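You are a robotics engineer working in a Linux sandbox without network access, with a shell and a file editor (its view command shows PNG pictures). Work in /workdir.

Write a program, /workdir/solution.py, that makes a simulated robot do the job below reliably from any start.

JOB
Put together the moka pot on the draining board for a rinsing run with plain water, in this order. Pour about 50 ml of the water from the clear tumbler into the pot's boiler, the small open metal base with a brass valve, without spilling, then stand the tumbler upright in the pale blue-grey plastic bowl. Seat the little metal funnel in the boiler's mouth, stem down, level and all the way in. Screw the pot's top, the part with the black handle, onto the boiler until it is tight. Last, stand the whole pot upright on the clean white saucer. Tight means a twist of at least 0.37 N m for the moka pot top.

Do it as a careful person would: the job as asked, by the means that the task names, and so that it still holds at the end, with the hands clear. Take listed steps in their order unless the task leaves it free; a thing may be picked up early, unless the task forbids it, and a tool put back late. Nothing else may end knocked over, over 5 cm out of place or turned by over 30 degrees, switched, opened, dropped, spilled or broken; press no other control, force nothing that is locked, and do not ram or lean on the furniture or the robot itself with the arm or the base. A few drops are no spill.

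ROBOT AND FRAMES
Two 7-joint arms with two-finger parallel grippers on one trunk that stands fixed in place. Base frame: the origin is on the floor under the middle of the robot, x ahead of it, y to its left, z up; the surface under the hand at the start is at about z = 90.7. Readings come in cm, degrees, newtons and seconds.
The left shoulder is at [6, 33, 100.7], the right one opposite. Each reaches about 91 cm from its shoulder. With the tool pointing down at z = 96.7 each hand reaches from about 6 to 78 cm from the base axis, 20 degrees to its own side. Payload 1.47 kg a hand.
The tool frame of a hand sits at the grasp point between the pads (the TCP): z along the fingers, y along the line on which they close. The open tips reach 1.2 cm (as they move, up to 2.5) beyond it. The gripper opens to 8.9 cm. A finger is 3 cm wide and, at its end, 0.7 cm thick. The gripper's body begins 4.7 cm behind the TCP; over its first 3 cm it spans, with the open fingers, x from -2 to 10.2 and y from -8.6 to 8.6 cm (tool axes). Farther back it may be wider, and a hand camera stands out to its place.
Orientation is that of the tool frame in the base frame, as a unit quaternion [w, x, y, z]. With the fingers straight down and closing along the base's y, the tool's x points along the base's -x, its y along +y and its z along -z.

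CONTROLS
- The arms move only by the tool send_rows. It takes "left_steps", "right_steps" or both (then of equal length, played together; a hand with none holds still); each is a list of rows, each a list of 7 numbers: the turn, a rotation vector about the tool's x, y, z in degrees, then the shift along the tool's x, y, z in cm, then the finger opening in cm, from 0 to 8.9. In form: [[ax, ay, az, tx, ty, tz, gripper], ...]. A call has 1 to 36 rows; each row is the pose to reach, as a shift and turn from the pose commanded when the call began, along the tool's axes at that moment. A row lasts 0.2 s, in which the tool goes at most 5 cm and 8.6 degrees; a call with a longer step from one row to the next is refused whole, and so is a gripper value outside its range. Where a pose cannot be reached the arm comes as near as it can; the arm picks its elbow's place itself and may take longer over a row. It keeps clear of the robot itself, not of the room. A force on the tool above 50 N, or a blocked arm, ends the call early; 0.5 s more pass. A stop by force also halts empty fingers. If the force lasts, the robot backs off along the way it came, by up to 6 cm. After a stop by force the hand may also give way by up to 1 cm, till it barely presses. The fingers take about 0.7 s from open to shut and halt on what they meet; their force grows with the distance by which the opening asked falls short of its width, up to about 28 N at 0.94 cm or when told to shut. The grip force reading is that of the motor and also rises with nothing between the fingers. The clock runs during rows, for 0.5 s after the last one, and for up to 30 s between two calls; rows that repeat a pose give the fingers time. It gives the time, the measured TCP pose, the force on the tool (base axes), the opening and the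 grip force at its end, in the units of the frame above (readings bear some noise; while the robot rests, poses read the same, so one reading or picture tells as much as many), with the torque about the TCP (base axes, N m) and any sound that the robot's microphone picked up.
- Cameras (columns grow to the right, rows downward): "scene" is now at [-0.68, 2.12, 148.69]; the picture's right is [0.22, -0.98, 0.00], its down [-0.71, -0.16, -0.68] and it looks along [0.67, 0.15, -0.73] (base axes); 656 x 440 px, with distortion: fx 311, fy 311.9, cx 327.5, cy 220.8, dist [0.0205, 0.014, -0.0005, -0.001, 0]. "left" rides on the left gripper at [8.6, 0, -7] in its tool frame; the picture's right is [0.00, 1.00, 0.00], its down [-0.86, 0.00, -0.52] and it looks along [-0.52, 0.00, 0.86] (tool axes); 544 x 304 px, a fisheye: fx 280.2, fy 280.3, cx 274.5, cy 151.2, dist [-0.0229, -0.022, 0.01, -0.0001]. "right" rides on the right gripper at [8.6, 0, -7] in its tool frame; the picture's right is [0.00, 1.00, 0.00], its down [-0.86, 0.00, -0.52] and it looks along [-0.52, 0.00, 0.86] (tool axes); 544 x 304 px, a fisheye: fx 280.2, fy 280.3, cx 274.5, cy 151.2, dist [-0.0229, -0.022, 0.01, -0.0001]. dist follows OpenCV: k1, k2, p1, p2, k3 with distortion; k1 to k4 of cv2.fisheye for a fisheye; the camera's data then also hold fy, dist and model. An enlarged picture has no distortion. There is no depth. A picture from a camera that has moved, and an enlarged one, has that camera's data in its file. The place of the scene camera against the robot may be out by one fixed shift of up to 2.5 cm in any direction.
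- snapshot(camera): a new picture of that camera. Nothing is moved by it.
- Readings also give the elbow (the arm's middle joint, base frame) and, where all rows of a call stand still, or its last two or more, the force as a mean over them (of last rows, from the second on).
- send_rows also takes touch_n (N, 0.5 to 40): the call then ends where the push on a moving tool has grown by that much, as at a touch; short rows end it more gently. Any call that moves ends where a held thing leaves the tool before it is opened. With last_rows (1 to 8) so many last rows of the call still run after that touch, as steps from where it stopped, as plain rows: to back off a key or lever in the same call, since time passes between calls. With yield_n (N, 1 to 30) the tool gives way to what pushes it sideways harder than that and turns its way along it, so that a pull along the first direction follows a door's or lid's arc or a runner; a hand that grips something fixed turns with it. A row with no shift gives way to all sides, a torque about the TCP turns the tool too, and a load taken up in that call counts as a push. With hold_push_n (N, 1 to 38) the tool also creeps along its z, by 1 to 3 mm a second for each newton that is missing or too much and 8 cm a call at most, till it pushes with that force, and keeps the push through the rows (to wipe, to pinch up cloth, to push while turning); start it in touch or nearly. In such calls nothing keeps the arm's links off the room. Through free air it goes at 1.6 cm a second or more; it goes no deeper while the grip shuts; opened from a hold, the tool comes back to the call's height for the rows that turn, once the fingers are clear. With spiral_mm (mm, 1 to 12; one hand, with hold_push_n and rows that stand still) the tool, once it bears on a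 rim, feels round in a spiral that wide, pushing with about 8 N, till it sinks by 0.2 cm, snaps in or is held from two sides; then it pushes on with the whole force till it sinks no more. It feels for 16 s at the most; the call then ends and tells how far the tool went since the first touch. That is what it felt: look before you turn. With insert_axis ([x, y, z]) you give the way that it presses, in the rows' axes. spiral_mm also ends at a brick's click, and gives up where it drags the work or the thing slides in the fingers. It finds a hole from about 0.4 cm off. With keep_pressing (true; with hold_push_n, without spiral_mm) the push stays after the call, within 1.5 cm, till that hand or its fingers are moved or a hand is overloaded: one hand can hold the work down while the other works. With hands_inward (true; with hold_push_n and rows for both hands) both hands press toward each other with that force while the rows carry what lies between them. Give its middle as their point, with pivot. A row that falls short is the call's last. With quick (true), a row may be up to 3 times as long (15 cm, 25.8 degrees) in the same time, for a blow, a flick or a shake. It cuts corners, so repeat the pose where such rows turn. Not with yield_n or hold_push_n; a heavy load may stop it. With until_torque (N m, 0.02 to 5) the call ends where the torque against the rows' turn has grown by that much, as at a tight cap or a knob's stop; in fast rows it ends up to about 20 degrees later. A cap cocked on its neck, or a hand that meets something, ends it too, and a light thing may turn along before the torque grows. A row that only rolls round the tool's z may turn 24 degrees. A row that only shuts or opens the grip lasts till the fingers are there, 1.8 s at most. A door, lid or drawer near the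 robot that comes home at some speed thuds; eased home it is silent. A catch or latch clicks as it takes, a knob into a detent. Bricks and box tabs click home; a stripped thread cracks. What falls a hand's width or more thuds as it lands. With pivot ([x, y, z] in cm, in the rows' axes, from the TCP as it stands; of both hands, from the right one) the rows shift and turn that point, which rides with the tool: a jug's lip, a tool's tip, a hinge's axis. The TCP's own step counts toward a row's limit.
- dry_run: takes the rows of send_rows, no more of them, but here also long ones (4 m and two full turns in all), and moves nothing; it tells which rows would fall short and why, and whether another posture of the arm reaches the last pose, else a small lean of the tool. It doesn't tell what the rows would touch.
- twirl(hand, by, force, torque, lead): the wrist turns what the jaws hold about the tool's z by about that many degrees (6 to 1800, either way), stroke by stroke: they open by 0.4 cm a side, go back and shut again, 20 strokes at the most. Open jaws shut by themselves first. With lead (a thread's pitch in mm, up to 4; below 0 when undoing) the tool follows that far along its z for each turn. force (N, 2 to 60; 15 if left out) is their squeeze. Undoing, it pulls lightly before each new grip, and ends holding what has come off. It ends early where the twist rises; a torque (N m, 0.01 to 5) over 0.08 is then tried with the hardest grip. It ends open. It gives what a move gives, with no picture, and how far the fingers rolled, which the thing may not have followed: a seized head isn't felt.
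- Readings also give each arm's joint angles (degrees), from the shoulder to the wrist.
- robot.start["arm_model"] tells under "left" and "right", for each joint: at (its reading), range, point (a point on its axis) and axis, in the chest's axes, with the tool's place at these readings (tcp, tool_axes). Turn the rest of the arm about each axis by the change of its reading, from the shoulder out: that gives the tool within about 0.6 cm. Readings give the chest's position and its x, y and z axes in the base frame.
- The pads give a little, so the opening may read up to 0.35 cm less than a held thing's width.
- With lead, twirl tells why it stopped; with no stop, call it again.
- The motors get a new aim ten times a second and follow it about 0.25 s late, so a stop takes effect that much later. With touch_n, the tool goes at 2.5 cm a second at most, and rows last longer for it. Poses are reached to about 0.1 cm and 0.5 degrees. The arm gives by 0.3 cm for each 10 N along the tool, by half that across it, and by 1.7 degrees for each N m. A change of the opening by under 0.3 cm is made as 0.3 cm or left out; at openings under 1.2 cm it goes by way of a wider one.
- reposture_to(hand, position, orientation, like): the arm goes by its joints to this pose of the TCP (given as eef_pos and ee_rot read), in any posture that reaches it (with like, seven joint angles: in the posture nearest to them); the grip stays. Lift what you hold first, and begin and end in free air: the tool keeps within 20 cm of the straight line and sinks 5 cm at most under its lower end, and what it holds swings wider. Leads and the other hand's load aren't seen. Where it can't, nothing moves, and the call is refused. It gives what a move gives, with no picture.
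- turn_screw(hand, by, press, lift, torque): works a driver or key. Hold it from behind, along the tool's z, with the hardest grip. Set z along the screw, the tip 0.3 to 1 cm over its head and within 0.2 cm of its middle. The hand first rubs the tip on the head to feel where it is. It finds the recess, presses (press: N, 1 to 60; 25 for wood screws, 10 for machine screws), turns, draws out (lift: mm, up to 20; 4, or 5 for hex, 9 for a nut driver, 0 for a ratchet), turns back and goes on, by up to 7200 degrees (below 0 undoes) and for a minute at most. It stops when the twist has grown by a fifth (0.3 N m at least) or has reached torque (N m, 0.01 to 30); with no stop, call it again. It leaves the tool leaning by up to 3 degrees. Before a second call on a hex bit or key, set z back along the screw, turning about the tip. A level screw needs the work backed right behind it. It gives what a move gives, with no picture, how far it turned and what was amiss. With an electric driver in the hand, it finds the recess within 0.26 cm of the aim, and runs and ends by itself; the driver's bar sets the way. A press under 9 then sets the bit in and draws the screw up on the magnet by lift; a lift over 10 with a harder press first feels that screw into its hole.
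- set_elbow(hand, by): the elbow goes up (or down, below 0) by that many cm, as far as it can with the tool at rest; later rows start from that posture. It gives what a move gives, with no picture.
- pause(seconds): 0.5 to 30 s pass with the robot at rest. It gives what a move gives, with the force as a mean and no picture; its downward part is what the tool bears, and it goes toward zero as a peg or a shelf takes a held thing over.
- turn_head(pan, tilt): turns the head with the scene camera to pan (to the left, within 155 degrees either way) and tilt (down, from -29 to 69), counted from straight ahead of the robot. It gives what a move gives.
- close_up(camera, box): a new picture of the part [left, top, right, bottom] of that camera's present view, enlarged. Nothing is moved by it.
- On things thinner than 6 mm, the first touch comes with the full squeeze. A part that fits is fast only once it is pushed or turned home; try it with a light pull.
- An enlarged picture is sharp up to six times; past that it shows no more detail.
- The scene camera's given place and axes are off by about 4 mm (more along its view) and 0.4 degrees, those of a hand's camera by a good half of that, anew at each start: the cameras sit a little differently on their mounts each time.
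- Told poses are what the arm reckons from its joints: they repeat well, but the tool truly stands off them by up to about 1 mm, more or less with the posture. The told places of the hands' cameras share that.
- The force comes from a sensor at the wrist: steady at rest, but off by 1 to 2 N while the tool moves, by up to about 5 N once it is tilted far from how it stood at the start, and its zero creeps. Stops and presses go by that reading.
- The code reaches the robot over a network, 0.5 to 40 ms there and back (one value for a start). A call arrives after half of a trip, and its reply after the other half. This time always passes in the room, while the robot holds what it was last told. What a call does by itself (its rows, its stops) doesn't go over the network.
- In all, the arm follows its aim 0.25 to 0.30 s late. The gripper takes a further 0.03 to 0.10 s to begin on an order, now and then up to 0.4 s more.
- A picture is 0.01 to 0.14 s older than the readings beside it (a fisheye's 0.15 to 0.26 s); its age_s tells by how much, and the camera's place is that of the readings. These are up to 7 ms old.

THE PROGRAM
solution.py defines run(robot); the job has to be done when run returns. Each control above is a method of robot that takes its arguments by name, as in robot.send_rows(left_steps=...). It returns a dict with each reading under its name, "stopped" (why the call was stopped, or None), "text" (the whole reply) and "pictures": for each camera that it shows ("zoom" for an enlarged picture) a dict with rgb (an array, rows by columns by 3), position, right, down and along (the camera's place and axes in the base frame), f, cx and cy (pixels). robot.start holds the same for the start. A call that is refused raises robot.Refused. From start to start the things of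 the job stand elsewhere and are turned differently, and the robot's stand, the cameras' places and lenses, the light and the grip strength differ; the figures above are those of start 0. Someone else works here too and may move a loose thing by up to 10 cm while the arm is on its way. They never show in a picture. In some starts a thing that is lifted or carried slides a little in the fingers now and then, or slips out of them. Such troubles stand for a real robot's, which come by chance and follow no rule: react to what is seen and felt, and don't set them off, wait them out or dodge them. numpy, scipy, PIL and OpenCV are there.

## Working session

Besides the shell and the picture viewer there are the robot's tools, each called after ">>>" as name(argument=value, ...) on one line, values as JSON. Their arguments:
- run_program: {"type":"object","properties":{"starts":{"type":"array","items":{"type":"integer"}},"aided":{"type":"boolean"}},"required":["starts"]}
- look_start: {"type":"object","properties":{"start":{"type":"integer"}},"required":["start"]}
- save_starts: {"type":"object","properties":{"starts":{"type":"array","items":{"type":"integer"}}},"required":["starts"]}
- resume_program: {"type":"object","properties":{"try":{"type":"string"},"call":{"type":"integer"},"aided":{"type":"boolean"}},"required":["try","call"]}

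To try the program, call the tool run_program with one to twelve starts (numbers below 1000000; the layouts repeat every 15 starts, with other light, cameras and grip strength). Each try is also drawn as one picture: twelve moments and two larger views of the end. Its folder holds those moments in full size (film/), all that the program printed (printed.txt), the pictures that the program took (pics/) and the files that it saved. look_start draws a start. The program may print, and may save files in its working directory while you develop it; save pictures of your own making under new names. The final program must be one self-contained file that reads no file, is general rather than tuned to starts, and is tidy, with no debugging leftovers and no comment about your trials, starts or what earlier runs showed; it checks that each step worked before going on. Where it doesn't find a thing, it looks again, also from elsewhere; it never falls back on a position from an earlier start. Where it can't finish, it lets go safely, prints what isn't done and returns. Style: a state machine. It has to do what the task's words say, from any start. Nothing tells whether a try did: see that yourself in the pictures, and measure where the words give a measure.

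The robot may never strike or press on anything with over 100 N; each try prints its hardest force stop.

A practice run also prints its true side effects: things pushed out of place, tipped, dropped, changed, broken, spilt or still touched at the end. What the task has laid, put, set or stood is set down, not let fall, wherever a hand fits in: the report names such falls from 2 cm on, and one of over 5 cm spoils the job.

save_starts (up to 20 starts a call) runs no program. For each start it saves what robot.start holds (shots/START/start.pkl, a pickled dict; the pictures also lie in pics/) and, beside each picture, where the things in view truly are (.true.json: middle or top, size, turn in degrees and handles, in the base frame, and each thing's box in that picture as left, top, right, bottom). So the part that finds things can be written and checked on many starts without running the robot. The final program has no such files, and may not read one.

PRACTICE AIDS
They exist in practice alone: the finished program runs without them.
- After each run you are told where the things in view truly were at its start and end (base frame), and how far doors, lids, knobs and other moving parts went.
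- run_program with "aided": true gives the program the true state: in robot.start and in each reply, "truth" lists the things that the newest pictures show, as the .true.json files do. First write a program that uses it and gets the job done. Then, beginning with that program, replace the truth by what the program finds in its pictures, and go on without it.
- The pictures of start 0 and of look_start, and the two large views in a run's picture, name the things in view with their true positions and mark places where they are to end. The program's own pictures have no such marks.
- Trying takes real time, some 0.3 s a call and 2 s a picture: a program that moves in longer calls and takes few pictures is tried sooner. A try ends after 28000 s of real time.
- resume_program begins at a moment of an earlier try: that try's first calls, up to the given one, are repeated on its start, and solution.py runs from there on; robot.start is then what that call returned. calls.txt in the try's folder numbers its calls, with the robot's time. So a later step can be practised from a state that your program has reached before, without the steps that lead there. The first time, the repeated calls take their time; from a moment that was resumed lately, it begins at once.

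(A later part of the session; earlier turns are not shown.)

>>> run_program(starts=[58,49], aided=true)

```text
start 58: the program ran to its end; ended at 561 s after 434 calls; force stops 0; side effects: none; picture: runs/025_start58/film.png
truly, at the start (base frame, cm): tumbler middle [46.6, 25.6, 95.0], turned -89.0 degrees; moka pot boiler middle [38.3, -4.6, 93.3], turned -10.0 degrees; suds bowl top [61.9, 26.2, 90.8], turned -30.0 degrees; moka pot funnel middle [56.7, -3.3, 93.1], turned -118.0 degrees; moka boiler top [38.3, -4.6, 91.0], turned -10.0 degrees; saucer middle [54.3, -30.9, 91.8], turned -6.0 degrees; moka pot lid middle [52.6, -11.9, 98.3], turned to -0.0 degrees (shut 0.0, open 110.0); moka pot top middle [52.6, -13.2, 94.1], turned -90.0 degrees
truly, at the end (base frame, cm): tumbler middle [62.2, 26.2, 95.4], turned -84.0 degrees; moka pot boiler middle [54.4, -30.9, 94.1], turned 101.0 degrees; suds bowl top [61.9, 26.2, 90.8], turned -30.0 degrees; moka boiler top [54.3, -30.9, 91.8], turned 101.0 degrees; saucer middle [54.3, -30.9, 91.8], turned -6.0 degrees; moka pot lid middle [54.3, -30.8, 103.6], turned to -0.0 degrees (shut 0.0, open 110.0); moka pot top middle [55.3, -31.5, 99.4], turned -34.0 degrees; ninth curtain ring middle [23.2, 52.4, 83.8], slid to 0.0 (shut 0.0, open 34.8); tenth curtain ring middle [23.2, 46.7, 83.8], slid to -0.0 (shut 0.0, open 39.7); eighth curtain ring middle [23.2, 58.4, 83.9], slid to -0.0 (shut 0.0, open 29.5); eleventh curtain ring middle [23.2, 38.5, 83.7], slid to -0.0 (shut 0.0, open 47.1); worn scouring pad middle [57.2, -58.5, 92.6]; mug middle [56.5, -71.5, 96.7], turned -55.0 degrees; twelfth curtain ring middle [23.2, 33.9, 83.7], slid to 0.0 (shut 0.0, open 50.9); thirteenth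 curtain ring middle [23.2, 28.8, 83.7], slid to -0.0 (shut 0.0, open 55.2)
truly, parts that move: moka pot lid turns from 0 (shut) to 110 (open) degrees: -0 at the start, -0 to -0 on the way, -0 at the end; ninth curtain ring slides from 0 (shut) to 348 (open) mm: 0 at the start, 0 to 0 on the way, 0 at the end; tenth curtain ring slides from 0 (shut) to 397 (open) mm: -0 at the start, -0 to -0 on the way, -0 at the end; eighth curtain ring slides from 0 (shut) to 295 (open) mm: -0 at the start, -0 to -0 on the way, -0 at the end; eleventh curtain ring slides from 0 (shut) to 471 (open) mm: -0 at the start, -0 to -0 on the way, -0 at the end; seventh curtain ring slides from 0 (shut) to 252 (open) mm: -0 at the start, -0 to -0 on the way, -0 at the end; twelfth curtain ring slides from 0 (shut) to 509 (open) mm: 0 at the start, 0 to 0 on the way, 0 at the end; sixth curtain ring slides from 0 (shut) to 199 (open) mm: 0 at the start, 0 to 0 on the way, 0 at the end

start 49: the program ran to its end; ended at 425 s after 321 calls; force stops 0; side effects: none; picture: runs/025_start49/film.png
truly, at the start (base frame, cm): tumbler middle [61.0, 25.6, 95.0], turned 152.0 degrees; moka pot boiler middle [38.5, 7.7, 93.2], turned -93.0 degrees; suds bowl top [55.8, 9.9, 90.9], turned 84.0 degrees; moka pot funnel middle [36.6, -16.1, 93.2], turned 158.0 degrees; moka boiler top [38.6, 7.7, 90.9], turned -93.0 degrees; saucer middle [57.8, -29.6, 91.7], turned -25.0 degrees; moka pot lid middle [56.0, -5.5, 98.2], turned to -0.0 degrees (shut 0.0, open 110.0); moka pot top middle [56.0, -6.8, 94.0], turned -90.0 degrees; small plastic bowl middle [55.8, 9.9, 94.3], turned 84.0 degrees
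truly, at the end (base frame, cm): tumbler middle [55.9, 9.9, 95.5], turned 127.0 degrees; moka pot boiler middle [57.8, -29.6, 94.1], turned 28.0 degrees; moka boiler top [57.7, -29.6, 91.8], turned 28.0 degrees; saucer middle [57.8, -29.6, 91.7], turned -25.0 degrees; ninth curtain ring middle [23.2, 52.4, 83.8], slid to 0.0 (shut 0.0, open 34.8); tenth curtain ring middle [23.2, 46.7, 83.8], slid to -0.0 (shut 0.0, open 39.7); moka pot lid middle [57.7, -29.5, 103.6], turned to -0.0 degrees (shut 0.0, open 110.0); eleventh curtain ring middle [23.2, 38.5, 83.7], slid to -0.0 (shut 0.0, open 47.1); worn scouring pad middle [57.2, -58.5, 92.6]; moka pot top middle [58.9, -29.9, 99.4], turned -18.0 degrees; mug middle [56.5, -71.5, 96.7], turned -55.0 degrees; twelfth curtain ring middle [23.2, 33.9, 83.7], slid to 0.0 (shut 0.0, open 50.9); thirteenth curtain ring middle [23.2, 28.8, 83.7], slid to -0.0 (shut 0.0, open 55.2)
truly, parts that move: moka pot lid turns from 0 (shut) to 110 (open) degrees: -0 at the start, -0 to -0 on the way, -0 at the end; ninth curtain ring slides from 0 (shut) to 348 (open) mm: 0 at the start, 0 to 0 on the way, 0 at the end; tenth curtain ring slides from 0 (shut) to 397 (open) mm: -0 at the start, -0 to -0 on the way, -0 at the end; eleventh curtain ring slides from 0 (shut) to 471 (open) mm: -0 at the start, -0 to -0 on the way, -0 at the end; twelfth curtain ring slides from 0 (shut) to 509 (open) mm: 0 at the start, 0 to 0 on the way, 0 at the end; sixth curtain ring slides from 0 (shut) to 199 (open) mm: 0 at the start, 0 to 0 on the way, 0 at the end; thirteenth curtain ring slides from 0 (shut) to 552 (open) mm: -0 at the start, -0 to -0 on the way, -0 at the end; dishwasher programme dial turns from 0 (shut) to 180 (open) degrees: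 0 at the start, 0 to 0 on the way, 0 at the end
```

```bash
cd /workdir; cat > dev/nt.sh <<'E'
#!/bin/bash
# compact notes: nt.sh run
grep -v "^survey\|^level" $1/notes.txt | awk '/^spot/{s=$0; next} /^fit/{f=$0; next} /^outline/{o=$0; next} /^MEASURE/{split(s,a," "); split(f,b," "); print $0, "s",a[3],"q",b[3],"dz",b[6]; f=""; next} /^NOT THERE/{print $0, s, o; next} {print}' | sed 's/ None / /; s/expected/exp/' | cut -c1-${2:-170}
E
dev/nt.sh runs/025_start58 130 | grep -v "^MEAS" | sed -n '/== take_tumbler/,$p'
```

```text
== take_tumbler 68.10
HAND lifted tumbler [0.01 0.04 0.05] tilt 0 exp 0 w 7.69 t 90.60 call 66
== pour 90.60
held tumbler q [0.64 0.64] low [-0.05 0.03 -0.05] turn [0.10 -0.52 -0.19]
held tumbler q [0.52 0.59] low [0.15 0.02 -0.57] turn [0.37 4.48 -0.74]
HAND ready tumbler [0.08 0.03 -0.05] tilt 44 exp 48 w 7.60 t 110.70 call 79
HAND poured tumbler [0.09 0.08 -0.02] tilt 42 exp 48 w 7.60 t 119.70 call 83
held tumbler q [0.54 0.71] low [-0.15 -0.07 0.39] turn [0.41 -5.71 -1.09]
POUR -60 full 99.3 first 47.7 last 69.8 poured 32.2 lag 0.6 None
== pour 126.20
held tumbler q [0.68 0.69] low [0.00 0.01 -0.00] turn [0.02 -0.02 -0.04]
held tumbler q [0.55 0.54] low [0.06 0.00 -0.08] turn [-0.02 0.77 0.08]
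HAND ready tumbler [-0.06 0.02 -0.06] tilt 55 exp 55 w 7.60 t 138.60 call 98
HAND poured tumbler [-0.06 0.08 -0.06] tilt 55 exp 55 w 7.60 t 147.60 call 102
held tumbler q [0.66 0.65] low [-0.05 -0.00 0.12] turn [0.06 -0.08 -0.12]
POUR -60 full 99.3 first 54.5 last 68.4 poured 47.8 lag 1.2 None
== pour 154.90
held tumbler q [0.66 0.68] low [-0.00 0.01 -0.00] turn [0.01 -0.10 -0.03]
== stow_tumbler 157.70
held tumbler q [0.70 0.69] low [0.01 -0.01 -0.04] turn [0.01 -0.39 -0.05]
HAND hover tumbler [0.03 0.12 0.01] tilt 1 exp 0 w 7.60 t 174.20 call 122
lower tumbler -0.02
HAND lifted tumbler [-0.01 -0.03 0.02] tilt 0 exp 0 w 7.81 t 204.10 call 147
held tumbler q [0.18 0.25] low [-0.25 0.12 -0.64] turn [0.06 1.39 -0.01]
HAND hover tumbler [-0.14 -0.07 0.42] tilt 1 exp 0 w 7.75 t 218.00 call 160
lower tumbler 0.65
TROUBLE the tumbler did not come to rest where it should
== recover 221.70
== stow_tumbler 223.80
held tumbler q [0.16 0.19] low [-0.34 0.11 -0.86] turn [-3.15 2.29 0.84]
HAND hover tumbler [-0.14 -0.05 0.48] tilt 1 exp 0 w 7.75 t 232.20 call 176
lower tumbler 0.61
TROUBLE the tumbler did not come to rest where it should
== recover 236.00
held tumbler q [0.16 0.35] low [-0.21 0.14 -0.57] turn [-0.22 -0.53 0.05]
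HAND hover tumbler [-0.02 0.11 -0.09] tilt 1 exp 0 w 7.75 t 248.10 call 191
lower tumbler -0.06
== look_round 260.00
== stow_tumbler 278.00
HAND lifted tumbler [-0.11 -0.06 -0.04] tilt 0 exp 0 w 7.72 t 306.30 call 241
held tumbler q [0.22 0.38] low [-0.24 0.13 -0.60] turn [-0.38 -0.54 0.10]
HAND hover tumbler [0.04 0.04 -0.10] tilt 1 exp 0 w 7.75 t 318.60 call 254
lower tumbler 0.04
== take_funnel 330.60
HAND lifted funnel [-0.06 0.00 0.04] tilt 1 exp 0 w 4.53 t 350.90 call 284
== seat_funnel 350.90
held funnel q [0.55 0.38] low [0.02 -0.11 0.16] turn [-2.57 -0.21 0.01]
HAND hover funnel [-0.07 0.00 0.10] tilt 1 exp 0 w 4.50 t 361.30 call 294
  poke [0.00 0.00 0.00] [0.03 -0.02 1.03]
funnel down [0.03 -0.01 1.02]
== press_funnel 373.30
flange -0.01
== take_top 389.60
HAND lifted top [0.05 0.07 0.04] tilt 0 exp 0 w 6.97 t 404.20 call 325
== set_top 404.20
held top q [0.56 0.64] low [-0.10 0.03 -0.07] turn [0.34 -0.20 0.00]
HAND hover top [0.20 0.05 -0.07] tilt 0 exp 0 w 6.97 t 419.90 call 337
top short 0.29
stroke 108.02 0.19 0.05 [-2.00 -1.80 11.30]
stroke 108.02 0.13 0.06 [2.00 2.00 10.80]
stroke 108.02 0.12 0.07 [4.00 0.10 10.70]
HAND stroke top [0.22 0.10 -0.04] tilt 1 exp 1 w 6.97 t 435.60 call 342
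== run_thread 437.00
stroke 108.04 -0.08 0.05 [-0.90 0.60 11.10]
stroke 108.04 -0.10 0.06 [0.60 2.50 12.10]
stroke 108.04 -0.19 0.10 [1.60 0.70 10.90]
HAND stroke top [0.26 -0.01 -0.17] tilt 0 exp 0 w 6.97 t 459.90 call 356
== run_thread 461.30
stroke 84.07 -0.02 0.11 [2.10 1.20 10.70]
stroke 84.07 -0.06 0.11 [1.50 -1.90 10.70]
stroke 84.07 -0.08 0.12 [4.60 1.60 12.10]
HAND stroke top [-0.04 0.10 -0.06] tilt 0 exp 1 w 7.01 t 483.20 call 372
HAND lifted top [0.00 0.05 -0.06] tilt 0 exp 1 w 7.01 t 486.90 call 376
pot weight 2.52
== tighten 490.00
held pot q [0.57 0.54] low [0.13 0.01 0.14] turn [-0.25 -0.32 0.00]
HAND hover top [-0.22 -0.01 0.07] tilt 1 exp 0 w 7.01 t 508.60 call 388
TWIST 6.76 7:0.39 10:0.45 13:0.55
== serve 527.30
held pot q [0.54 0.28] low [0.10 -0.06 0.20] turn [-0.70 0.17 -0.01]
HAND hover top [-0.27 0.03 0.30] tilt 2 exp 0 w 7.01 t 542.50 call 416
lower pot 0.24
```

```bash
cd /workdir/dev; ls; wc -l src/*; cat mk.sh; cat src/10_motion.py
```

```text
base.py
cj.py
e1.py
e10.py
e2.py
e3.py
e4.py
e5.py
e6.py
e7.py
e8.py
e9.py
lay.py
logs.py
mk.sh
mont.py
nt.sh
old
plan.py
r1.py
r2.py
src
u.py
unwrap.py
vt.py
  359 src/10_motion.py
  275 src/20_vision.py
   53 src/30_water.py
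  168 src/35_eyes.py
  262 src/40_hands.py
  452 src/50_job.py
   68 src/90_aided.py
    6 src/95_run.py
 1643 total
#!/bin/bash
cd /workdir/dev/src; cat 10_motion.py 20_vision.py 30_water.py 35_eyes.py 40_hands.py 50_job.py 90_aided.py ${1:-95_run.py} > /workdir/solution.py; cd /workdir; python3 -c "import solution"; python3 -m pyflakes solution.py 2>/dev/null | head
import copy
import math
from contextlib import suppress
from dataclasses import dataclass, replace

import cv2
import numpy as np
from scipy.optimize import brentq, least_squares
from scipy.spatial.transform import Rotation

UP = np.array([0.0, 0.0, 1.0])
WIDE = 8.9

# Radius and height of each thing. The base is the boiler with the funnel in it, the pot is the base with the top on.
SIZE = {'tumbler': (3.96, 9.2), 'bowl': (7.4, 7.6), 'saucer': (7.5, 2.0), 'boiler': (3.7, 5.5),
        'funnel': (2.35, 5.1), 'base': (3.7, 5.7), 'top': (4.0, 10.25), 'pot': (4.0, 14.8)}

# How high a thing's foot is over that of what it sits in or on.
TUMBLER_SEAT, FUNNEL_SEAT, TOP_SEAT, POT_SEAT = 0.3, 0.6, 4.55, 0.7


class Trouble(Exception):
    """A step did not work out; the state machine decides how to go on."""


# ---------------------------------------------------------------- geometry

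def heading(degrees):
    return np.array([math.cos(math.radians(degrees)), math.sin(math.radians(degrees)), 0.0])


def bearing(vector):
    return math.degrees(math.atan2(vector[1], vector[0]))


def wrap(degrees):
    return (degrees + 180.0) % 360.0 - 180.0


def spin(vector_degrees):
    return Rotation.from_rotvec(np.radians(vector_degrees)).as_matrix()


def swing(start, end):
    """The shortest turn from one direction to another, as a rotation vector in degrees."""
    axis = np.cross(start, end)
    length = np.linalg.norm(axis)
    return axis * math.degrees(math.atan2(length, start @ end)) / max(length, 1e-9)


def apart(a, b):
    return math.hypot(a[0] - b[0], a[1] - b[1])


def best(options):
    """The option with the highest merit out of (merit, option) pairs, or None."""
    return max(options, key=lambda pair: pair[0])[1] if options else None


def on_board(place):
    """The point of the draining board under a place; the board falls slightly toward the sink on the left."""
    return np.array([place[0], place[1], 90.57 - 0.0075 * place[1]])


FLIP = np.diag([1.0, -1.0, -1.0])


@dataclass(frozen=True)
class Pose:
    """A tool pose: its x heads to psi, its fingers lean that way by pitch and to the left by side."""
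    at: np.ndarray
    psi: float
    pitch: float = 0.0
    side: float = 0.0

    @classmethod
    def of(cls, at, axes, near):
        _, _, z, w = Rotation.from_matrix(axes @ FLIP).as_quat()
        psi = near + wrap(math.degrees(2 * math.atan2(z, w)) - near)
        side, back, _ = Rotation.from_matrix(spin(-psi * UP) @ axes @ FLIP).as_rotvec(degrees=True)
        return cls(np.array(at, float), psi, -back, side)

    @property
    def axes(self):
        return spin(self.psi * UP) @ spin([self.side, -self.pitch, 0.0]) @ FLIP

    def shifted(self, by):
        return replace(self, at=self.at + by)

    def raised_to(self, z):
        return self.shifted(max(0.0, z - self.at[2]) * UP)

    def placing(self, point, where):
        """The pose of this attitude that brings a point of the tool frame to a place."""
        return replace(self, at=where - self.axes @ point)

    def toward(self, other, share):
        return Pose(*(a + (b - a) * share for a, b in zip(vars(self).values(), vars(other).values())))


def steps(start, goals, stride, turn=7.5, eased=False):
    """Poses from start through the goals, at most stride cm and turn degrees apart."""
    poses = []
    for goal in goals:
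        angle = math.hypot(goal.psi - start.psi, goal.pitch - start.pitch, goal.side - start.side)
        count = max(np.linalg.norm(goal.at - start.at) / stride, angle / turn)
        count = max(1, math.ceil(count * (math.pi / 2 if eased else 1)))
        shares = np.arange(1, count + 1) / count
        if eased:
            shares = (1 - np.cos(math.pi * shares)) / 2
        poses += [start.toward(goal, share) for share in shares]
        start = goal
    return poses


@dataclass
class Thing:
    """Where a thing stands: the middle of its foot and, for the pot's top, its handle's heading."""
    name: str
    foot: np.ndarray
    handle: float = None

    def columns(self):
        """Upright cylinders (x, y, radius, top z) that hold the thing."""
        radius, height = SIZE[self.name]
        columns = [(*self.foot[:2], radius, self.foot[2] + height)]
        if self.handle is not None:
            columns.append((*(self.foot + 5.2 * heading(self.handle))[:2], 1.2, self.foot[2] + height - 2.9))
        return columns


@dataclass
class Load:
    """A held thing: its foot and upward axis in the tool frame, and its handle's heading from the hand's."""
    name: str
    foot: np.ndarray
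    axis: np.ndarray
    width: float
    handle: float = None

    @property
    def middle(self):
        return self.foot + SIZE[self.name][1] / 2 * self.axis

    def standing(self, foot, psi):
        """The hand's pose in which the thing stands upright at foot."""
        side, back, _ = swing(FLIP @ self.axis, UP)
        return Pose(foot, psi, -back, side).placing(self.foot, foot)

    def carried(self, pose):
        """Where the thing is with the hand in this pose."""
        return Thing(self.name, pose.at + pose.axes @ self.foot, None if self.handle is None else pose.psi + self.handle)

    def balls(self):
        radius, height = SIZE[self.name]
        radius += 2.3 * (self.name in ('top', 'pot'))
        across = np.cross(self.axis, [0.0, 1.0, 0.0])
        ring = [radius * (math.cos(a) * across + math.sin(a) * np.cross(self.axis, across))
                for a in np.linspace(0, 2 * math.pi, 12, endpoint=False)]
        return [(*(self.foot + self.axis * h + r), 0.0) for h in (0, height / 2, height) for r in ring]


def hand_balls(opening):
    """Balls (x, y, z, radius) in the tool frame that hold the hand, its camera and the wrist."""
    balls = [(0.35, 0, -7.1, 2.5), (0, 0, -15, 5.0), (0, 0, -20, 5.0), (-4.2, 0, -9.0, 1.9),
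             (-4.2, 0, -10.8, 1.9), (9.05, 0, -8, 2.3), (5.5, 0, -11, 1.8), (-7.6, 0, -24.7, 5.2)]
    for side in (-1, 1):
        finger = side * (opening / 2 + 0.35)
        balls += [(x, finger, z, 0.6) for x in (-1.0, 1.0) for z in (-0.6, 1.3)]
        balls += [(0, side * (opening / 2 + 1.2), -3, 1.5), (0, side * (opening / 4 + 4.6), -6, 1.6),
                  (0.35, side * 3, -7.1, 2.5), (0, side * 2, -10.5, 3.3), (-5.4, side * 5.4, -24.7, 5.2)]
    return balls


def swept(poses, balls):
    """The middles and radii of balls that ride on the tool through these poses."""
    balls = np.array(balls, float)
    return np.concatenate([pose.at + balls[:, :3] @ pose.axes.T for pose in poses]), np.tile(balls[:, 3], len(poses))


def intrusion(poses, balls):
    """How far the balls get into the back of the board, where a basket and other washing-up stand on the right."""
    middles, radii = swept(poses, balls)
    x, y, z = middles.T
    return max(0.0, (x + radii - np.where((y - radii < 4.0) & (z - radii < 106.5), 64.5, 74.0)).max())


def clearance(poses, balls, things):
    """The least gap between the balls and the things."""
    columns = np.array([column for thing in things for column in thing.columns()])
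    if not len(columns):
        return 99.0
    middles, radii = swept(poses, balls)
    beside = np.linalg.norm(middles[:, None, :2] - columns[:, :2], axis=-1) - columns[:, 2]
    above = middles[:, None, 2] - columns[:, 3]
    gap = np.hypot(np.maximum(beside, 0), np.maximum(above, 0)) + np.minimum(np.maximum(beside, above), 0)
    return float((gap - radii[:, None]).min())


# ---------------------------------------------------------------- arms

class Link:
    """Passes calls to the robot and keeps its newest readings."""

    def __init__(self, robot):
        self.robot = robot
        self.readings = robot.start

    def __call__(self, control, **arguments):
        try:
            reply = getattr(self.robot, control)(**arguments)
        except self.robot.Refused as refusal:
            raise Trouble(f'{control} was refused: {refusal}') from refusal
        if 'left_eef_pos' in reply:
            self.readings = reply
        return reply


class Arm:
    WRIST_BACK, WRIST_OFF = 24.7, 7.6
    LONGEST, SHORTEST = 64.0, 22.0
    ROLL = 162.0

    def __init__(self, link, side):
        self.link, self.side = link, side
        self.sign = 1 if side == 'left' else -1
        start = link.readings
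        self.shoulder = (np.array(start['chest position'])
                         + np.array(start['arm_model'][side]['point'][0]) @ np.array(start['chest axes']))
        self.asked = WIDE
        self.load = self.as_taken = None

    def reading(self, name):
        return self.link.readings[f'{self.side}_{name}']

    @property
    def pose(self):
        at, (w, x, y, z) = self.reading('eef_pos'), self.reading('ee_rot')
        near = self.outward(at) + self.sign * self.reading('joint angles')[6]
        return Pose.of(at, Rotation.from_quat([x, y, z, w]).as_matrix(), near)

    def outward(self, at):
        return bearing(np.asarray(at) - self.shoulder)

    def balls(self, opening=None):
        return hand_balls(opening or self.reading('opening')) + (self.load.balls() if self.load else [])

    def stretch(self, pose):
        """How far the wrist has to be from the shoulder."""
        along = pose.axes[:, 2]
        way = pose.at - self.WRIST_BACK * along - self.shoulder
        axial = way @ along
        return math.hypot(axial, np.linalg.norm(way - axial * along) - self.WRIST_OFF)

    def reaches(self, *poses):
        return all(self.SHORTEST <= self.stretch(pose) <= self.LONGEST
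                   and abs(pose.psi - self.outward(pose.at)) <= self.ROLL + 1 for pose in poses)

    def leaned(self, pose):
        """The pose, leaning outward as far as it must to come within reach."""
        axis = np.cross(heading(self.outward(pose.at)), UP)

        def lean(degrees):
            return Pose.of(pose.at, spin(degrees * axis) @ pose.axes, pose.psi)

        if self.stretch(pose) <= self.LONGEST:
            return pose
        if self.stretch(lean(35)) > self.LONGEST:
            return lean(35)
        return lean(brentq(lambda degrees: self.stretch(lean(degrees)) - self.LONGEST, 0, 35, xtol=0.01))

    def rows(self, poses):
        start = self.pose
        back = start.axes.T
        return [[*Rotation.from_matrix(back @ pose.axes).as_rotvec(degrees=True).tolist(),
                 *(back @ (pose.at - start.at)).tolist(), self.asked] for pose in poses]

    def send(self, rows, **options):
        """Plays rows; returns why they were stopped, or None."""
        stopped = self.link('send_rows', **{self.side + '_steps': rows}, **options)['stopped']
        if self.has_lost_load():
            raise Trouble(f'the {self.load.name} slipped out of the fingers')
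        return stopped

    def has_lost_load(self):
        return self.load is not None and self.reading('opening') < max(self.load.width - 1.5, self.asked + 0.15)

    def follow(self, poses, **options):
        for first in range(0, len(poses), 36):
            stopped = self.send(self.rows(poses[first:first + 36]), **options)
            if stopped:
                return stopped
        return None

    def route(self, goals, stride, eased=False):
        """Steps through the goals that lean where they must and keep within a row's limits."""
        start = self.pose
        turn = 5.0 if eased else 7.5
        return steps(start, [self.leaned(pose) for pose in steps(start, goals, stride, turn, eased)], 4.8, 8.3)

    def move(self, *goals, stride=4.0, eased=False):
        """Goes through free air to the last goal and makes sure that it has arrived."""
        goal = self.leaned(goals[-1])
        stopped = self.follow(self.route(goals, stride, eased))
        for _ in range(2):
            now = self.pose
            off = np.linalg.norm(now.at - goal.at)
            if stopped or off > 3:
                break
            if off < 0.08 and math.hypot(now.psi - goal.psi, now.pitch - goal.pitch, now.side - goal.side) < 0.45:
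                return
            stopped = self.follow(steps(now, [goal], 1.0))
        if stopped or np.linalg.norm(self.pose.at - goal.at) > 0.5:
            raise Trouble(f'the {self.side} hand did not get where it was going ({stopped or "out of reach"})')

    def roll_to(self, psi, turn=20.0):
        """Turns the hand, which points down, about its own axis."""
        by = self.pose.psi - psi
        stopped = self.send([[0, 0, float(roll), 0, 0, 0, self.asked]
                             for roll in np.linspace(0, by, math.ceil(abs(by) / turn) + 2)[1:]])
        if stopped:
            raise Trouble(f'the {self.side} hand could not turn ({stopped})')

    def screw(self, degrees, **options):
        """Turns the load about its own axis, clockwise as seen from above."""
        load = self.load
        turns = np.linspace(0, degrees, max(2, math.ceil(degrees / 8.3)) + 1)[1:, None] * -load.axis
        return self.send([[*turn.tolist(), *(load.foot - spin(turn) @ load.foot).tolist(), self.asked]
                          for turn in turns], **options)

    def feel(self, goal, stride, touch):
        """Goes toward the goal till it touches something; returns how far short it stayed."""
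        stopped = self.follow(self.route([goal], stride), touch_n=touch)
        return float(np.linalg.norm(self.pose.at - goal.at)) if stopped else 0.0

    def grip(self, opening):
        """Sets the fingers and returns the opening that they came to."""
        self.asked = float(opening)
        self.send([[0, 0, 0, 0, 0, 0, self.asked]] * 3)
        return self.reading('opening')

    def force(self, seconds=0.5):
        """The mean force on the tool, at rest."""
        return np.array(self.link('pause', seconds=seconds)[f'{self.side}_mean force'], float)

    def borne(self):
        return -self.force(1.0)[2]

    def take_up(self, thing):
        """Notes a thing that stands between the fingers as held."""
        pose = self.pose
        foot = pose.axes.T @ (thing.foot - pose.at)
        foot[1] = 0.0
        handle = None if thing.handle is None else wrap(thing.handle - pose.psi)
        self.load = self.as_taken = Load(thing.name, foot, pose.axes.T @ UP, self.reading('opening'), handle)

    def slide(self):
        """How far the load has moved in the fingers since it was taken."""
        return float(np.linalg.norm(self.load.middle - self.as_taken.middle))
```

```bash
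cd /workdir/dev; cat src/20_vision.py src/30_water.py
```

```text
# ---------------------------------------------------------------- pictures

class Picture:
    """A picture of a hand's camera, plain (a fisheye) or enlarged, with that camera's place put right by shift."""

    def __init__(self, data, shift=np.zeros(3)):
        u, _, vt = np.linalg.svd(np.array([data['right'], data['down'], data['along']], float))
        self.axes, self.eye = u @ vt, np.array(data['position'], float) + shift
        self.focal = np.array([data['f'], data.get('fy') or data['f']])
        self.middle = np.array([data['cx'], data['cy']])
        self.bend = data['dist'] if data.get('model') == 'fisheye' else None
        self.rgb = cv2.GaussianBlur(np.asarray(data['rgb'], np.float32), (0, 0), 1.0 if self.bend is None else 0.6) + 8.0

    def pixels(self, points):
        seen = (points - self.eye) @ self.axes.T
        if self.bend is None:
            return self.middle + self.focal * seen[..., :2] / np.maximum(seen[..., 2:], 1e-6)
        off_axis = np.linalg.norm(seen[..., :2], axis=-1, keepdims=True) + 1e-9
        angle = np.arctan2(off_axis, seen[..., 2:])
        bent = angle * np.polyval([*self.bend[::-1], 1.0], np.minimum(angle, 1.2) ** 2)
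        return self.middle + self.focal * seen[..., :2] * bent / off_axis

    def in_frame(self, origin, axes):
        """The same picture with its camera's place told in another frame."""
        picture = copy.copy(self)
        picture.eye, picture.axes = (self.eye - origin) @ axes, self.axes @ axes
        return picture

    def slopes(self, blur):
        """The way in which it gets brighter at each pixel, with a length that nears 1 at a clear edge."""
        light = cv2.GaussianBlur(brightness(self.rgb), (0, 0), blur)
        slopes = np.nan_to_num(np.stack(np.gradient(light)[::-1], axis=-1)) * blur
        return slopes / np.sqrt((slopes ** 2).sum(-1, keepdims=True) + 0.025 ** 2)

    def hide(self, corners):
        """Blanks the part of the picture that a convex body covers."""
        hull = cv2.convexHull(np.clip(self.pixels(corners), -5000, 5000).astype(np.int32))
        cv2.fillConvexPoly(self.rgb, hull, (math.nan,) * 3)

    def colours(self, points, blur=0.0):
        """The colours at an array of points with two index axes, blurred over so many cm; nan outside the picture."""
        rgb = self.rgb
        if blur:
            distance = np.linalg.norm(points.mean(axis=(0, 1)) - self.eye)
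            rgb = cv2.GaussianBlur(rgb, (0, 0), max(0.3, blur * self.focal[0] / distance))
        return cv2.remap(rgb, self.pixels(points).astype(np.float32), None, cv2.INTER_LINEAR,
                         borderValue=(math.nan,) * 3)


def plan(pictures, corner, cell, shape, z):
    """The level plane at height z as seen from straight above: rows go along x, columns along y."""
    points = np.full((*shape, 3), z, np.float32)
    points[..., :2] = corner + cell * np.indices(shape).transpose(1, 2, 0)
    rgb = pictures[0].colours(points, 0.4 * cell)
    for picture in pictures[1:]:
        rgb = np.where(np.isnan(rgb), picture.colours(points, 0.4 * cell), rgb)
    return rgb


def brightness(rgb):
    return np.log(rgb.mean(axis=-1))


def blueness(rgb):
    return np.log(rgb[..., 2] / rgb[..., 0])


@dataclass(frozen=True)
class Ring:
    """A level ring of a thing and what shows there.

    Edges: 'rise' and 'fall' get brighter or darker outward, 'edge' does either.
    Tones, against the board: 'dark', 'blue', 'cool' (a little blue) and 'warm'.
    facing bounds the cosine between a point's outward direction and the way to the camera.
    """
    shows: str
    radius: float
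    height: float
    weight: float = 1.0
    facing: tuple = (-1.0, 1.0)
    corners: int = 0
    turn: float = 0.0

    def points(self, count):
        """Points round the ring over the thing's foot, and the outward normal at each."""
        angles = (np.arange(count) + 0.5) * 2 * math.pi / count
        across, radii = angles, np.full(count, self.radius)
        if self.corners:
            sector = 2 * math.pi / self.corners
            across = (angles // sector + 0.5) * sector
            radii = radii * math.cos(sector / 2) / np.cos(angles - across)
        angles, across = angles + math.radians(self.turn), across + math.radians(self.turn)
        points = np.column_stack([radii * np.cos(angles), radii * np.sin(angles), np.full(count, self.height)])
        return points, np.column_stack([np.cos(across), np.sin(across), np.zeros(count)])


# What gives each thing away in a wide search.
SIGNS = {
    'tumbler': [Ring('fall', 3.66, 9.2), Ring('rise', 4.03, 9.2)],
    'bowl': [Ring('edge', 7.4, 7.55), Ring('blue', 6.6, 7.55), Ring('blue', 3.5, 7.55, 0.5)],
    'boiler': [Ring('rise', 2.48, 5.5), Ring('dark', 1.7, 5.5), Ring('edge', 3.4, 0.2), Ring('warm', 2.9, 2.5)],
    'funnel': [Ring('rise', 2.3, 5.1, 0.5), Ring('edge', 2.3, 5.1, 0.5), Ring('rise', 1.9, 5.1),
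               Ring('dark', 1.5, 5.1, 0.5)],
    'top': [Ring('edge', 3.56, 7.0), Ring('rise', 0.95, 10.0, 0.7), Ring('dark', 0.5, 10.0, 0.7)],
    'saucer': [Ring('edge', 7.5, 1.95), Ring('edge', 3.3, 1.0, 0.5), Ring('cool', 5.5, 1.95, 0.7)],
}

# The sharp edges by which each thing is measured.
OUTLINE = {
    'tumbler': [Ring('rise', 3.96, 9.15, facing=(-1.0, 0.3)), Ring('fall', 3.73, 9.2, facing=(0.3, 1.0))],
    'bowl': [Ring('edge', 7.3, 7.55)],
    'boiler': [Ring('rise', 2.44, 5.5), Ring('edge', 2.215, 5.5, 0.6)],
    'funnel': [Ring('edge', 2.29, 5.1), Ring('edge', 1.95, 5.1)],
    'top': [Ring('edge', 3.7, 7.05, corners=10)],
    'saucer': [Ring('edge', 7.5, 1.95)],
    'base': [Ring('fall', 2.29, 5.65), Ring('edge', 1.95, 5.65)],
}

# The edges that show of a thing between the fingers, from the grip down.
HELD = {
    'tumbler': OUTLINE['tumbler'], 'boiler': OUTLINE['boiler'], 'base': OUTLINE['base'],
    'funnel': [Ring('rise', 1.967, 4.92), Ring('edge', 2.313, 4.92), Ring('edge', 2.07, 3.05, facing=(0.3, 1.0))],
    'top': [Ring('edge', 3.62, 6.88, facing=(0.7, 1.0), corners=10), Ring('edge', 2.79, 1.31, facing=(0.0, 1.0)),
            Ring('edge', 2.49, 1.31, facing=(0.4, 1.0), corners=10), Ring('edge', 2.76, -0.05, facing=(0.3, 1.0))],
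}
SIGNS['base'] = SIGNS['boiler']
SIGNS['pot'], OUTLINE['pot'], HELD['pot'] = ([replace(ring, height=ring.height + TOP_SEAT) for ring in rings['top']]
                                             for rings in (SIGNS, OUTLINE, HELD))


def likeness(pictures, rings, low, high, z, cell):
    """How well the rings show for each place of the foot on a grid from low to high (0 to 1)."""
    size = np.ceil((np.asarray(high) - low) / cell).astype(int) + 1
    border = math.ceil(max(ring.radius for ring in rings) / cell) + 1
    total = np.zeros(size, np.float32)
    for ring in rings:
        rgb = plan(pictures, np.asarray(low) - border * cell, cell, tuple(size + 2 * border), z + ring.height)
        light, blue = brightness(rgb), blueness(rgb)
        if np.isnan(light).all():
            continue
        if ring.shows in ('rise', 'fall', 'edge'):
            slopes = np.array(np.gradient(cv2.GaussianBlur(light, (0, 0), 0.7))) * 3.0
            if ring.shows == 'edge':
                tints = np.array(np.gradient(cv2.GaussianBlur(blue, (0, 0), 1.0))) * 4.0
                slopes = np.where((tints ** 2).sum(0) > (slopes ** 2).sum(0), tints, slopes)
            slopes = np.nan_to_num(slopes / np.sqrt((slopes ** 2).sum(0) + 0.07 ** 2))
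            if ring.shows == 'edge':
                slopes = np.array([slopes[0] ** 2 - slopes[1] ** 2, 2 * slopes[0] * slopes[1]])
        else:
            darker, bluer = np.nanmedian(light) - light, blue - np.nanmedian(blue)
            tone = {'dark': (darker - 0.3) / 0.5, 'blue': (bluer - 0.08) / 0.1, 'warm': (-bluer - 0.02) / 0.1,
                    'cool': np.minimum(bluer / 0.05, (0.2 - bluer) / 0.05)}[ring.shows]
            tone = np.nan_to_num(np.clip(tone, 0, 1))
        points, normals = ring.points(40)
        for (i, j), (x, y, _) in zip(np.round(points[:, :2] / cell).astype(int) + border, normals):
            window = np.s_[..., i:i + size[0], j:j + size[1]]
            if ring.shows in ('rise', 'fall', 'edge'):
                a, b = {'rise': (x, y), 'fall': (-x, -y), 'edge': (x * x - y * y, 2 * x * y)}[ring.shows]
                total += ring.weight * (a * slopes[0][window] + b * slopes[1][window])
            else:
                total += ring.weight * tone[window]
    return total / (40 * sum(ring.weight for ring in rings))


def peak(scores, low, cell):
    """The best score of a likeness map and its place."""
    return float(scores.max()), low + cell * np.array(np.unravel_index(scores.argmax(), scores.shape))


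def visible(rings, count, eye):
    """The rings' points that show from the eye (in the thing's frame), their normals and the signs of their edges."""
    parts = []
    for ring in rings:
        points, normals = ring.points(count)
        cosines = normals[:, :2] @ eye[:2] / np.linalg.norm(eye[:2])
        used = (ring.facing[0] - 1e-6 <= cosines) & (cosines <= ring.facing[1] + 1e-6)
        parts.append((points[used], normals[used], np.full(used.sum(), {'rise': 1, 'fall': -1, 'edge': 0}[ring.shows])))
    return (np.concatenate(part) for part in zip(*parts))


def agreement(picture, slopes, points, tangents, signs):
    """How well an edge with each tangent and sign shows at each point (-1 to 1)."""
    pixels = picture.pixels(points)
    along = picture.pixels(points + 0.01 * tangents) - pixels
    along /= np.linalg.norm(along, axis=-1, keepdims=True) + 1e-9
    seen = cv2.remap(slopes, pixels.astype(np.float32), None, cv2.INTER_LINEAR)
    across = seen[..., 1] * along[..., 0] - seen[..., 0] * along[..., 1]
    return np.where(signs == 0, across, signs * abs(across)) * across - (seen * along).sum(-1) ** 2


def search(picture, rings, foot, axes, spread):
    """Tries placements all round a rough one, ever closer round the best; spread is as for trace."""
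    pivot, spread = rings[0].height * UP, np.asarray(spread)
    points, normals, signs = visible(rings, 48, (picture.eye - foot) @ axes)
    random, kept = np.random.default_rng(0), np.zeros((1, 6))
    for blur, step in ((4.0, 1.0), (3.0, 0.4), (2.0, 0.2), (1.5, 0.1)):
        trials = np.vstack([kept, random.choice(kept, 3000) + step * random.normal(size=(3000, 6))])
        turned = (spin(trials[:, 3:] * spread[3:]) @ axes).transpose(0, 2, 1)
        feet = foot + axes @ pivot + trials[:, :3] * spread[:3] - pivot @ turned
        scores = agreement(picture, picture.slopes(blur), feet[:, None] + points @ turned,
                           np.cross(UP, normals) @ turned, signs).mean(1) - 0.01 * (trials ** 2).sum(1)
        kept = trials[np.argsort(-scores)[:40]]
    return feet[scores.argmax()], turned[scores.argmax()].T


def trace(picture, rings, foot, axes, spread, reach=0.12):
    """Fits the rings to the edges near them.

    spread is how far x, y, z (cm) and the turns about them (degrees) may be off.
    Returns the foot, the axes and the share of the outline that lies on edges.
    """
    pivot, spread = rings[0].height * UP, np.asarray(spread, float)
    points, normals, signs = visible(rings, 120, (picture.eye - foot) @ axes)
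    points, signs = points - pivot, signs[:, None]

    def placed(change):
        turned = spin(change[3:] * spread[3:]) @ axes
        return foot + axes @ pivot + change[:3] * spread[:3], turned

    change = np.zeros(6)
    for window in (reach, 0.75 * reach, 0.5 * reach, 0.5 * reach):
        middle, turned = placed(change)
        at, out = middle + points @ turned.T, normals @ turned.T
        offsets = np.linspace(-window, window, 17)
        line = at[:, None] + offsets[:, None] * out[:, None]
        inner, outer = (picture.colours(line + side * 0.03 * out[:, None]) for side in (-1, 1))
        step = np.nan_to_num(outer - inner)
        strength = np.where(signs == 0, np.sqrt((step ** 2).mean(-1)), signs * step.mean(-1))
        index, strongest = np.arange(len(at)), strength[:, 1:-1].argmax(1) + 1
        before, crest, after = (strength[index, strongest + k] for k in (-1, 0, 1))
        contrast = crest / np.nan_to_num((inner + outer).mean(-1)[index, strongest] / 2, nan=1e3)
        weights = np.clip((contrast - 0.015) / 0.05, 0, 1) * (crest > before) * (crest > after)
        fraction = 0.5 * (before - after) / np.minimum(before - 2 * crest + after, -1e-6) * (weights > 0)
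        edges = picture.pixels(at + (offsets[strongest] + fraction * (offsets[1] - offsets[0]))[:, None] * out)
        along = picture.pixels(at + 0.01 * np.cross(turned[:, 2], out)) - picture.pixels(at)
        across = along[:, ::-1] * [1, -1] / np.linalg.norm(along, axis=1, keepdims=True)
        tolerance = 0.15 * reach * np.linalg.norm(along, axis=1).mean() / 0.01

        def misses(trial):
            middle, turned = placed(trial)
            return ((picture.pixels(middle + points @ turned.T) - edges) * across).sum(1) / tolerance

        change = least_squares(lambda trial: np.concatenate([weights * misses(trial), 0.5 * trial]),
                               change, loss='cauchy').x
    middle, turned = placed(change)
    return middle - turned @ pivot, turned, float(np.mean((weights > 0.2) * (np.abs(misses(change)) < 1.5)))


def narrow_down(picture, rings, foot, axes, spread, leeway):
    """Searches finely round a rough place, nearer and farther by the share leeway too, and fits the rings there."""
    cell = 0.025 + rings[0].radius / 200
    ray = foot + rings[0].height * UP - picture.eye
    turned = [replace(ring, turn=bearing(axes[:, 0])) for ring in rings]
    found = []
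    for share in np.arange(-leeway, leeway + 0.001, 0.015):
        x, y, z = foot + share * ray
        low = np.array([x, y]) - 0.7
        score, place = peak(likeness([picture], turned, low, low + 1.4, z, cell), low, cell)
        found.append((score, np.array([*place, z])))
    return trace(picture, rings, best(found), axes, spread, 2.5 * cell)


def handle_heading(pictures, foot, name):
    """The way in which the black handle of the top or of the whole pot points; None for other things."""
    if name not in ('top', 'pot'):
        return None
    foot, headings = foot + (name == 'pot') * TOP_SEAT * UP, np.arange(0, 360, 3)
    points = np.array([[foot + radius * heading(angle) + height * UP for angle in headings]
                       for radius, height in ((4.6, 7.0), (5.0, 7.0), (5.4, 6.2), (5.7, 4.5))])
    light = np.array([brightness(picture.colours(points)) for picture in pictures])
    beside = np.fmin(np.roll(light, 5, axis=-1), np.roll(light, -5, axis=-1))
    darker = np.nan_to_num(beside - light).sum(axis=(0, 1))
    return wrap(float(headings[sum(np.roll(darker, k) * (3 - abs(k)) for k in range(-2, 3)).argmax()]))


# ---------------------------------------------------------------- water

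FLOOR = 1.2


def bore(height):
    """The tumbler's inner radius at a height above its foot."""
    return 3.27 + 0.05 * height


def volume_at(level):
    heights = np.linspace(FLOOR, level, 20)
    return float(np.mean(math.pi * bore(heights) ** 2) * (level - FLOOR))


def kept_at(tilt):
    """The volume that the tumbler holds below its lip at a tilt."""
    top = SIZE['tumbler'][1]
    heights = np.linspace(FLOOR, top, 200)
    radii = bore(heights)
    chord = np.clip((bore(top) - (top - heights) / math.tan(math.radians(tilt))) / radii, -1, 1)
    return float(np.mean(radii ** 2 * (np.arccos(chord) - chord * np.sqrt(1 - chord ** 2))) * (top - FLOOR))


def tilt_keeping(volume):
    return brentq(lambda tilt: kept_at(tilt) - np.clip(volume, 2, 280), 5, 89)


def water_level(picture, foot, axis):
    """How high the water stands in the upright tumbler, by its edge as seen through the mouth; None if unseen."""
    rim = foot + SIZE['tumbler'][1] * axis
    heights = np.arange(FLOOR, 8.6, 0.03)
    angles = np.linspace(0, 2 * math.pi, 90, endpoint=False)
    wall = (foot + heights[:, None, None] * axis
            + bore(heights)[:, None, None] * np.column_stack([np.cos(angles), np.sin(angles), 0 * angles]))
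    ways = wall - picture.eye
    in_mouth = picture.eye + ways * ((rim[2] - picture.eye[2]) / ways[..., 2:])
    rgb = np.log(picture.colours(wall))
    rgb[np.linalg.norm(in_mouth - rim, axis=-1) > 3.5] = math.nan
    teal = rgb[..., 1] + 0.5 * rgb[..., 2] - 1.75 * rgb[..., 0]
    drops = teal[:-8] - teal[8:]
    scores = [np.median(row[row == row]) if (row == row).sum() > 15 else 0.0 for row in drops]
    note('level', max(scores), heights[4 + np.argmax(scores)])  #D
    if max(scores) < 0.03:
        return None
    level = heights[4 + np.argmax(scores)]
    for _ in range(2):
        ring = Ring('rise', bore(level), level)
        found = trace(picture, [ring], foot + level * (axis - UP), np.eye(3), [0.2, 0.2, 0.3, 0.01, 0.01, 0.01], 0.1)[0]
        level += 0.85 * (found[2] - foot[2])
    return level
```

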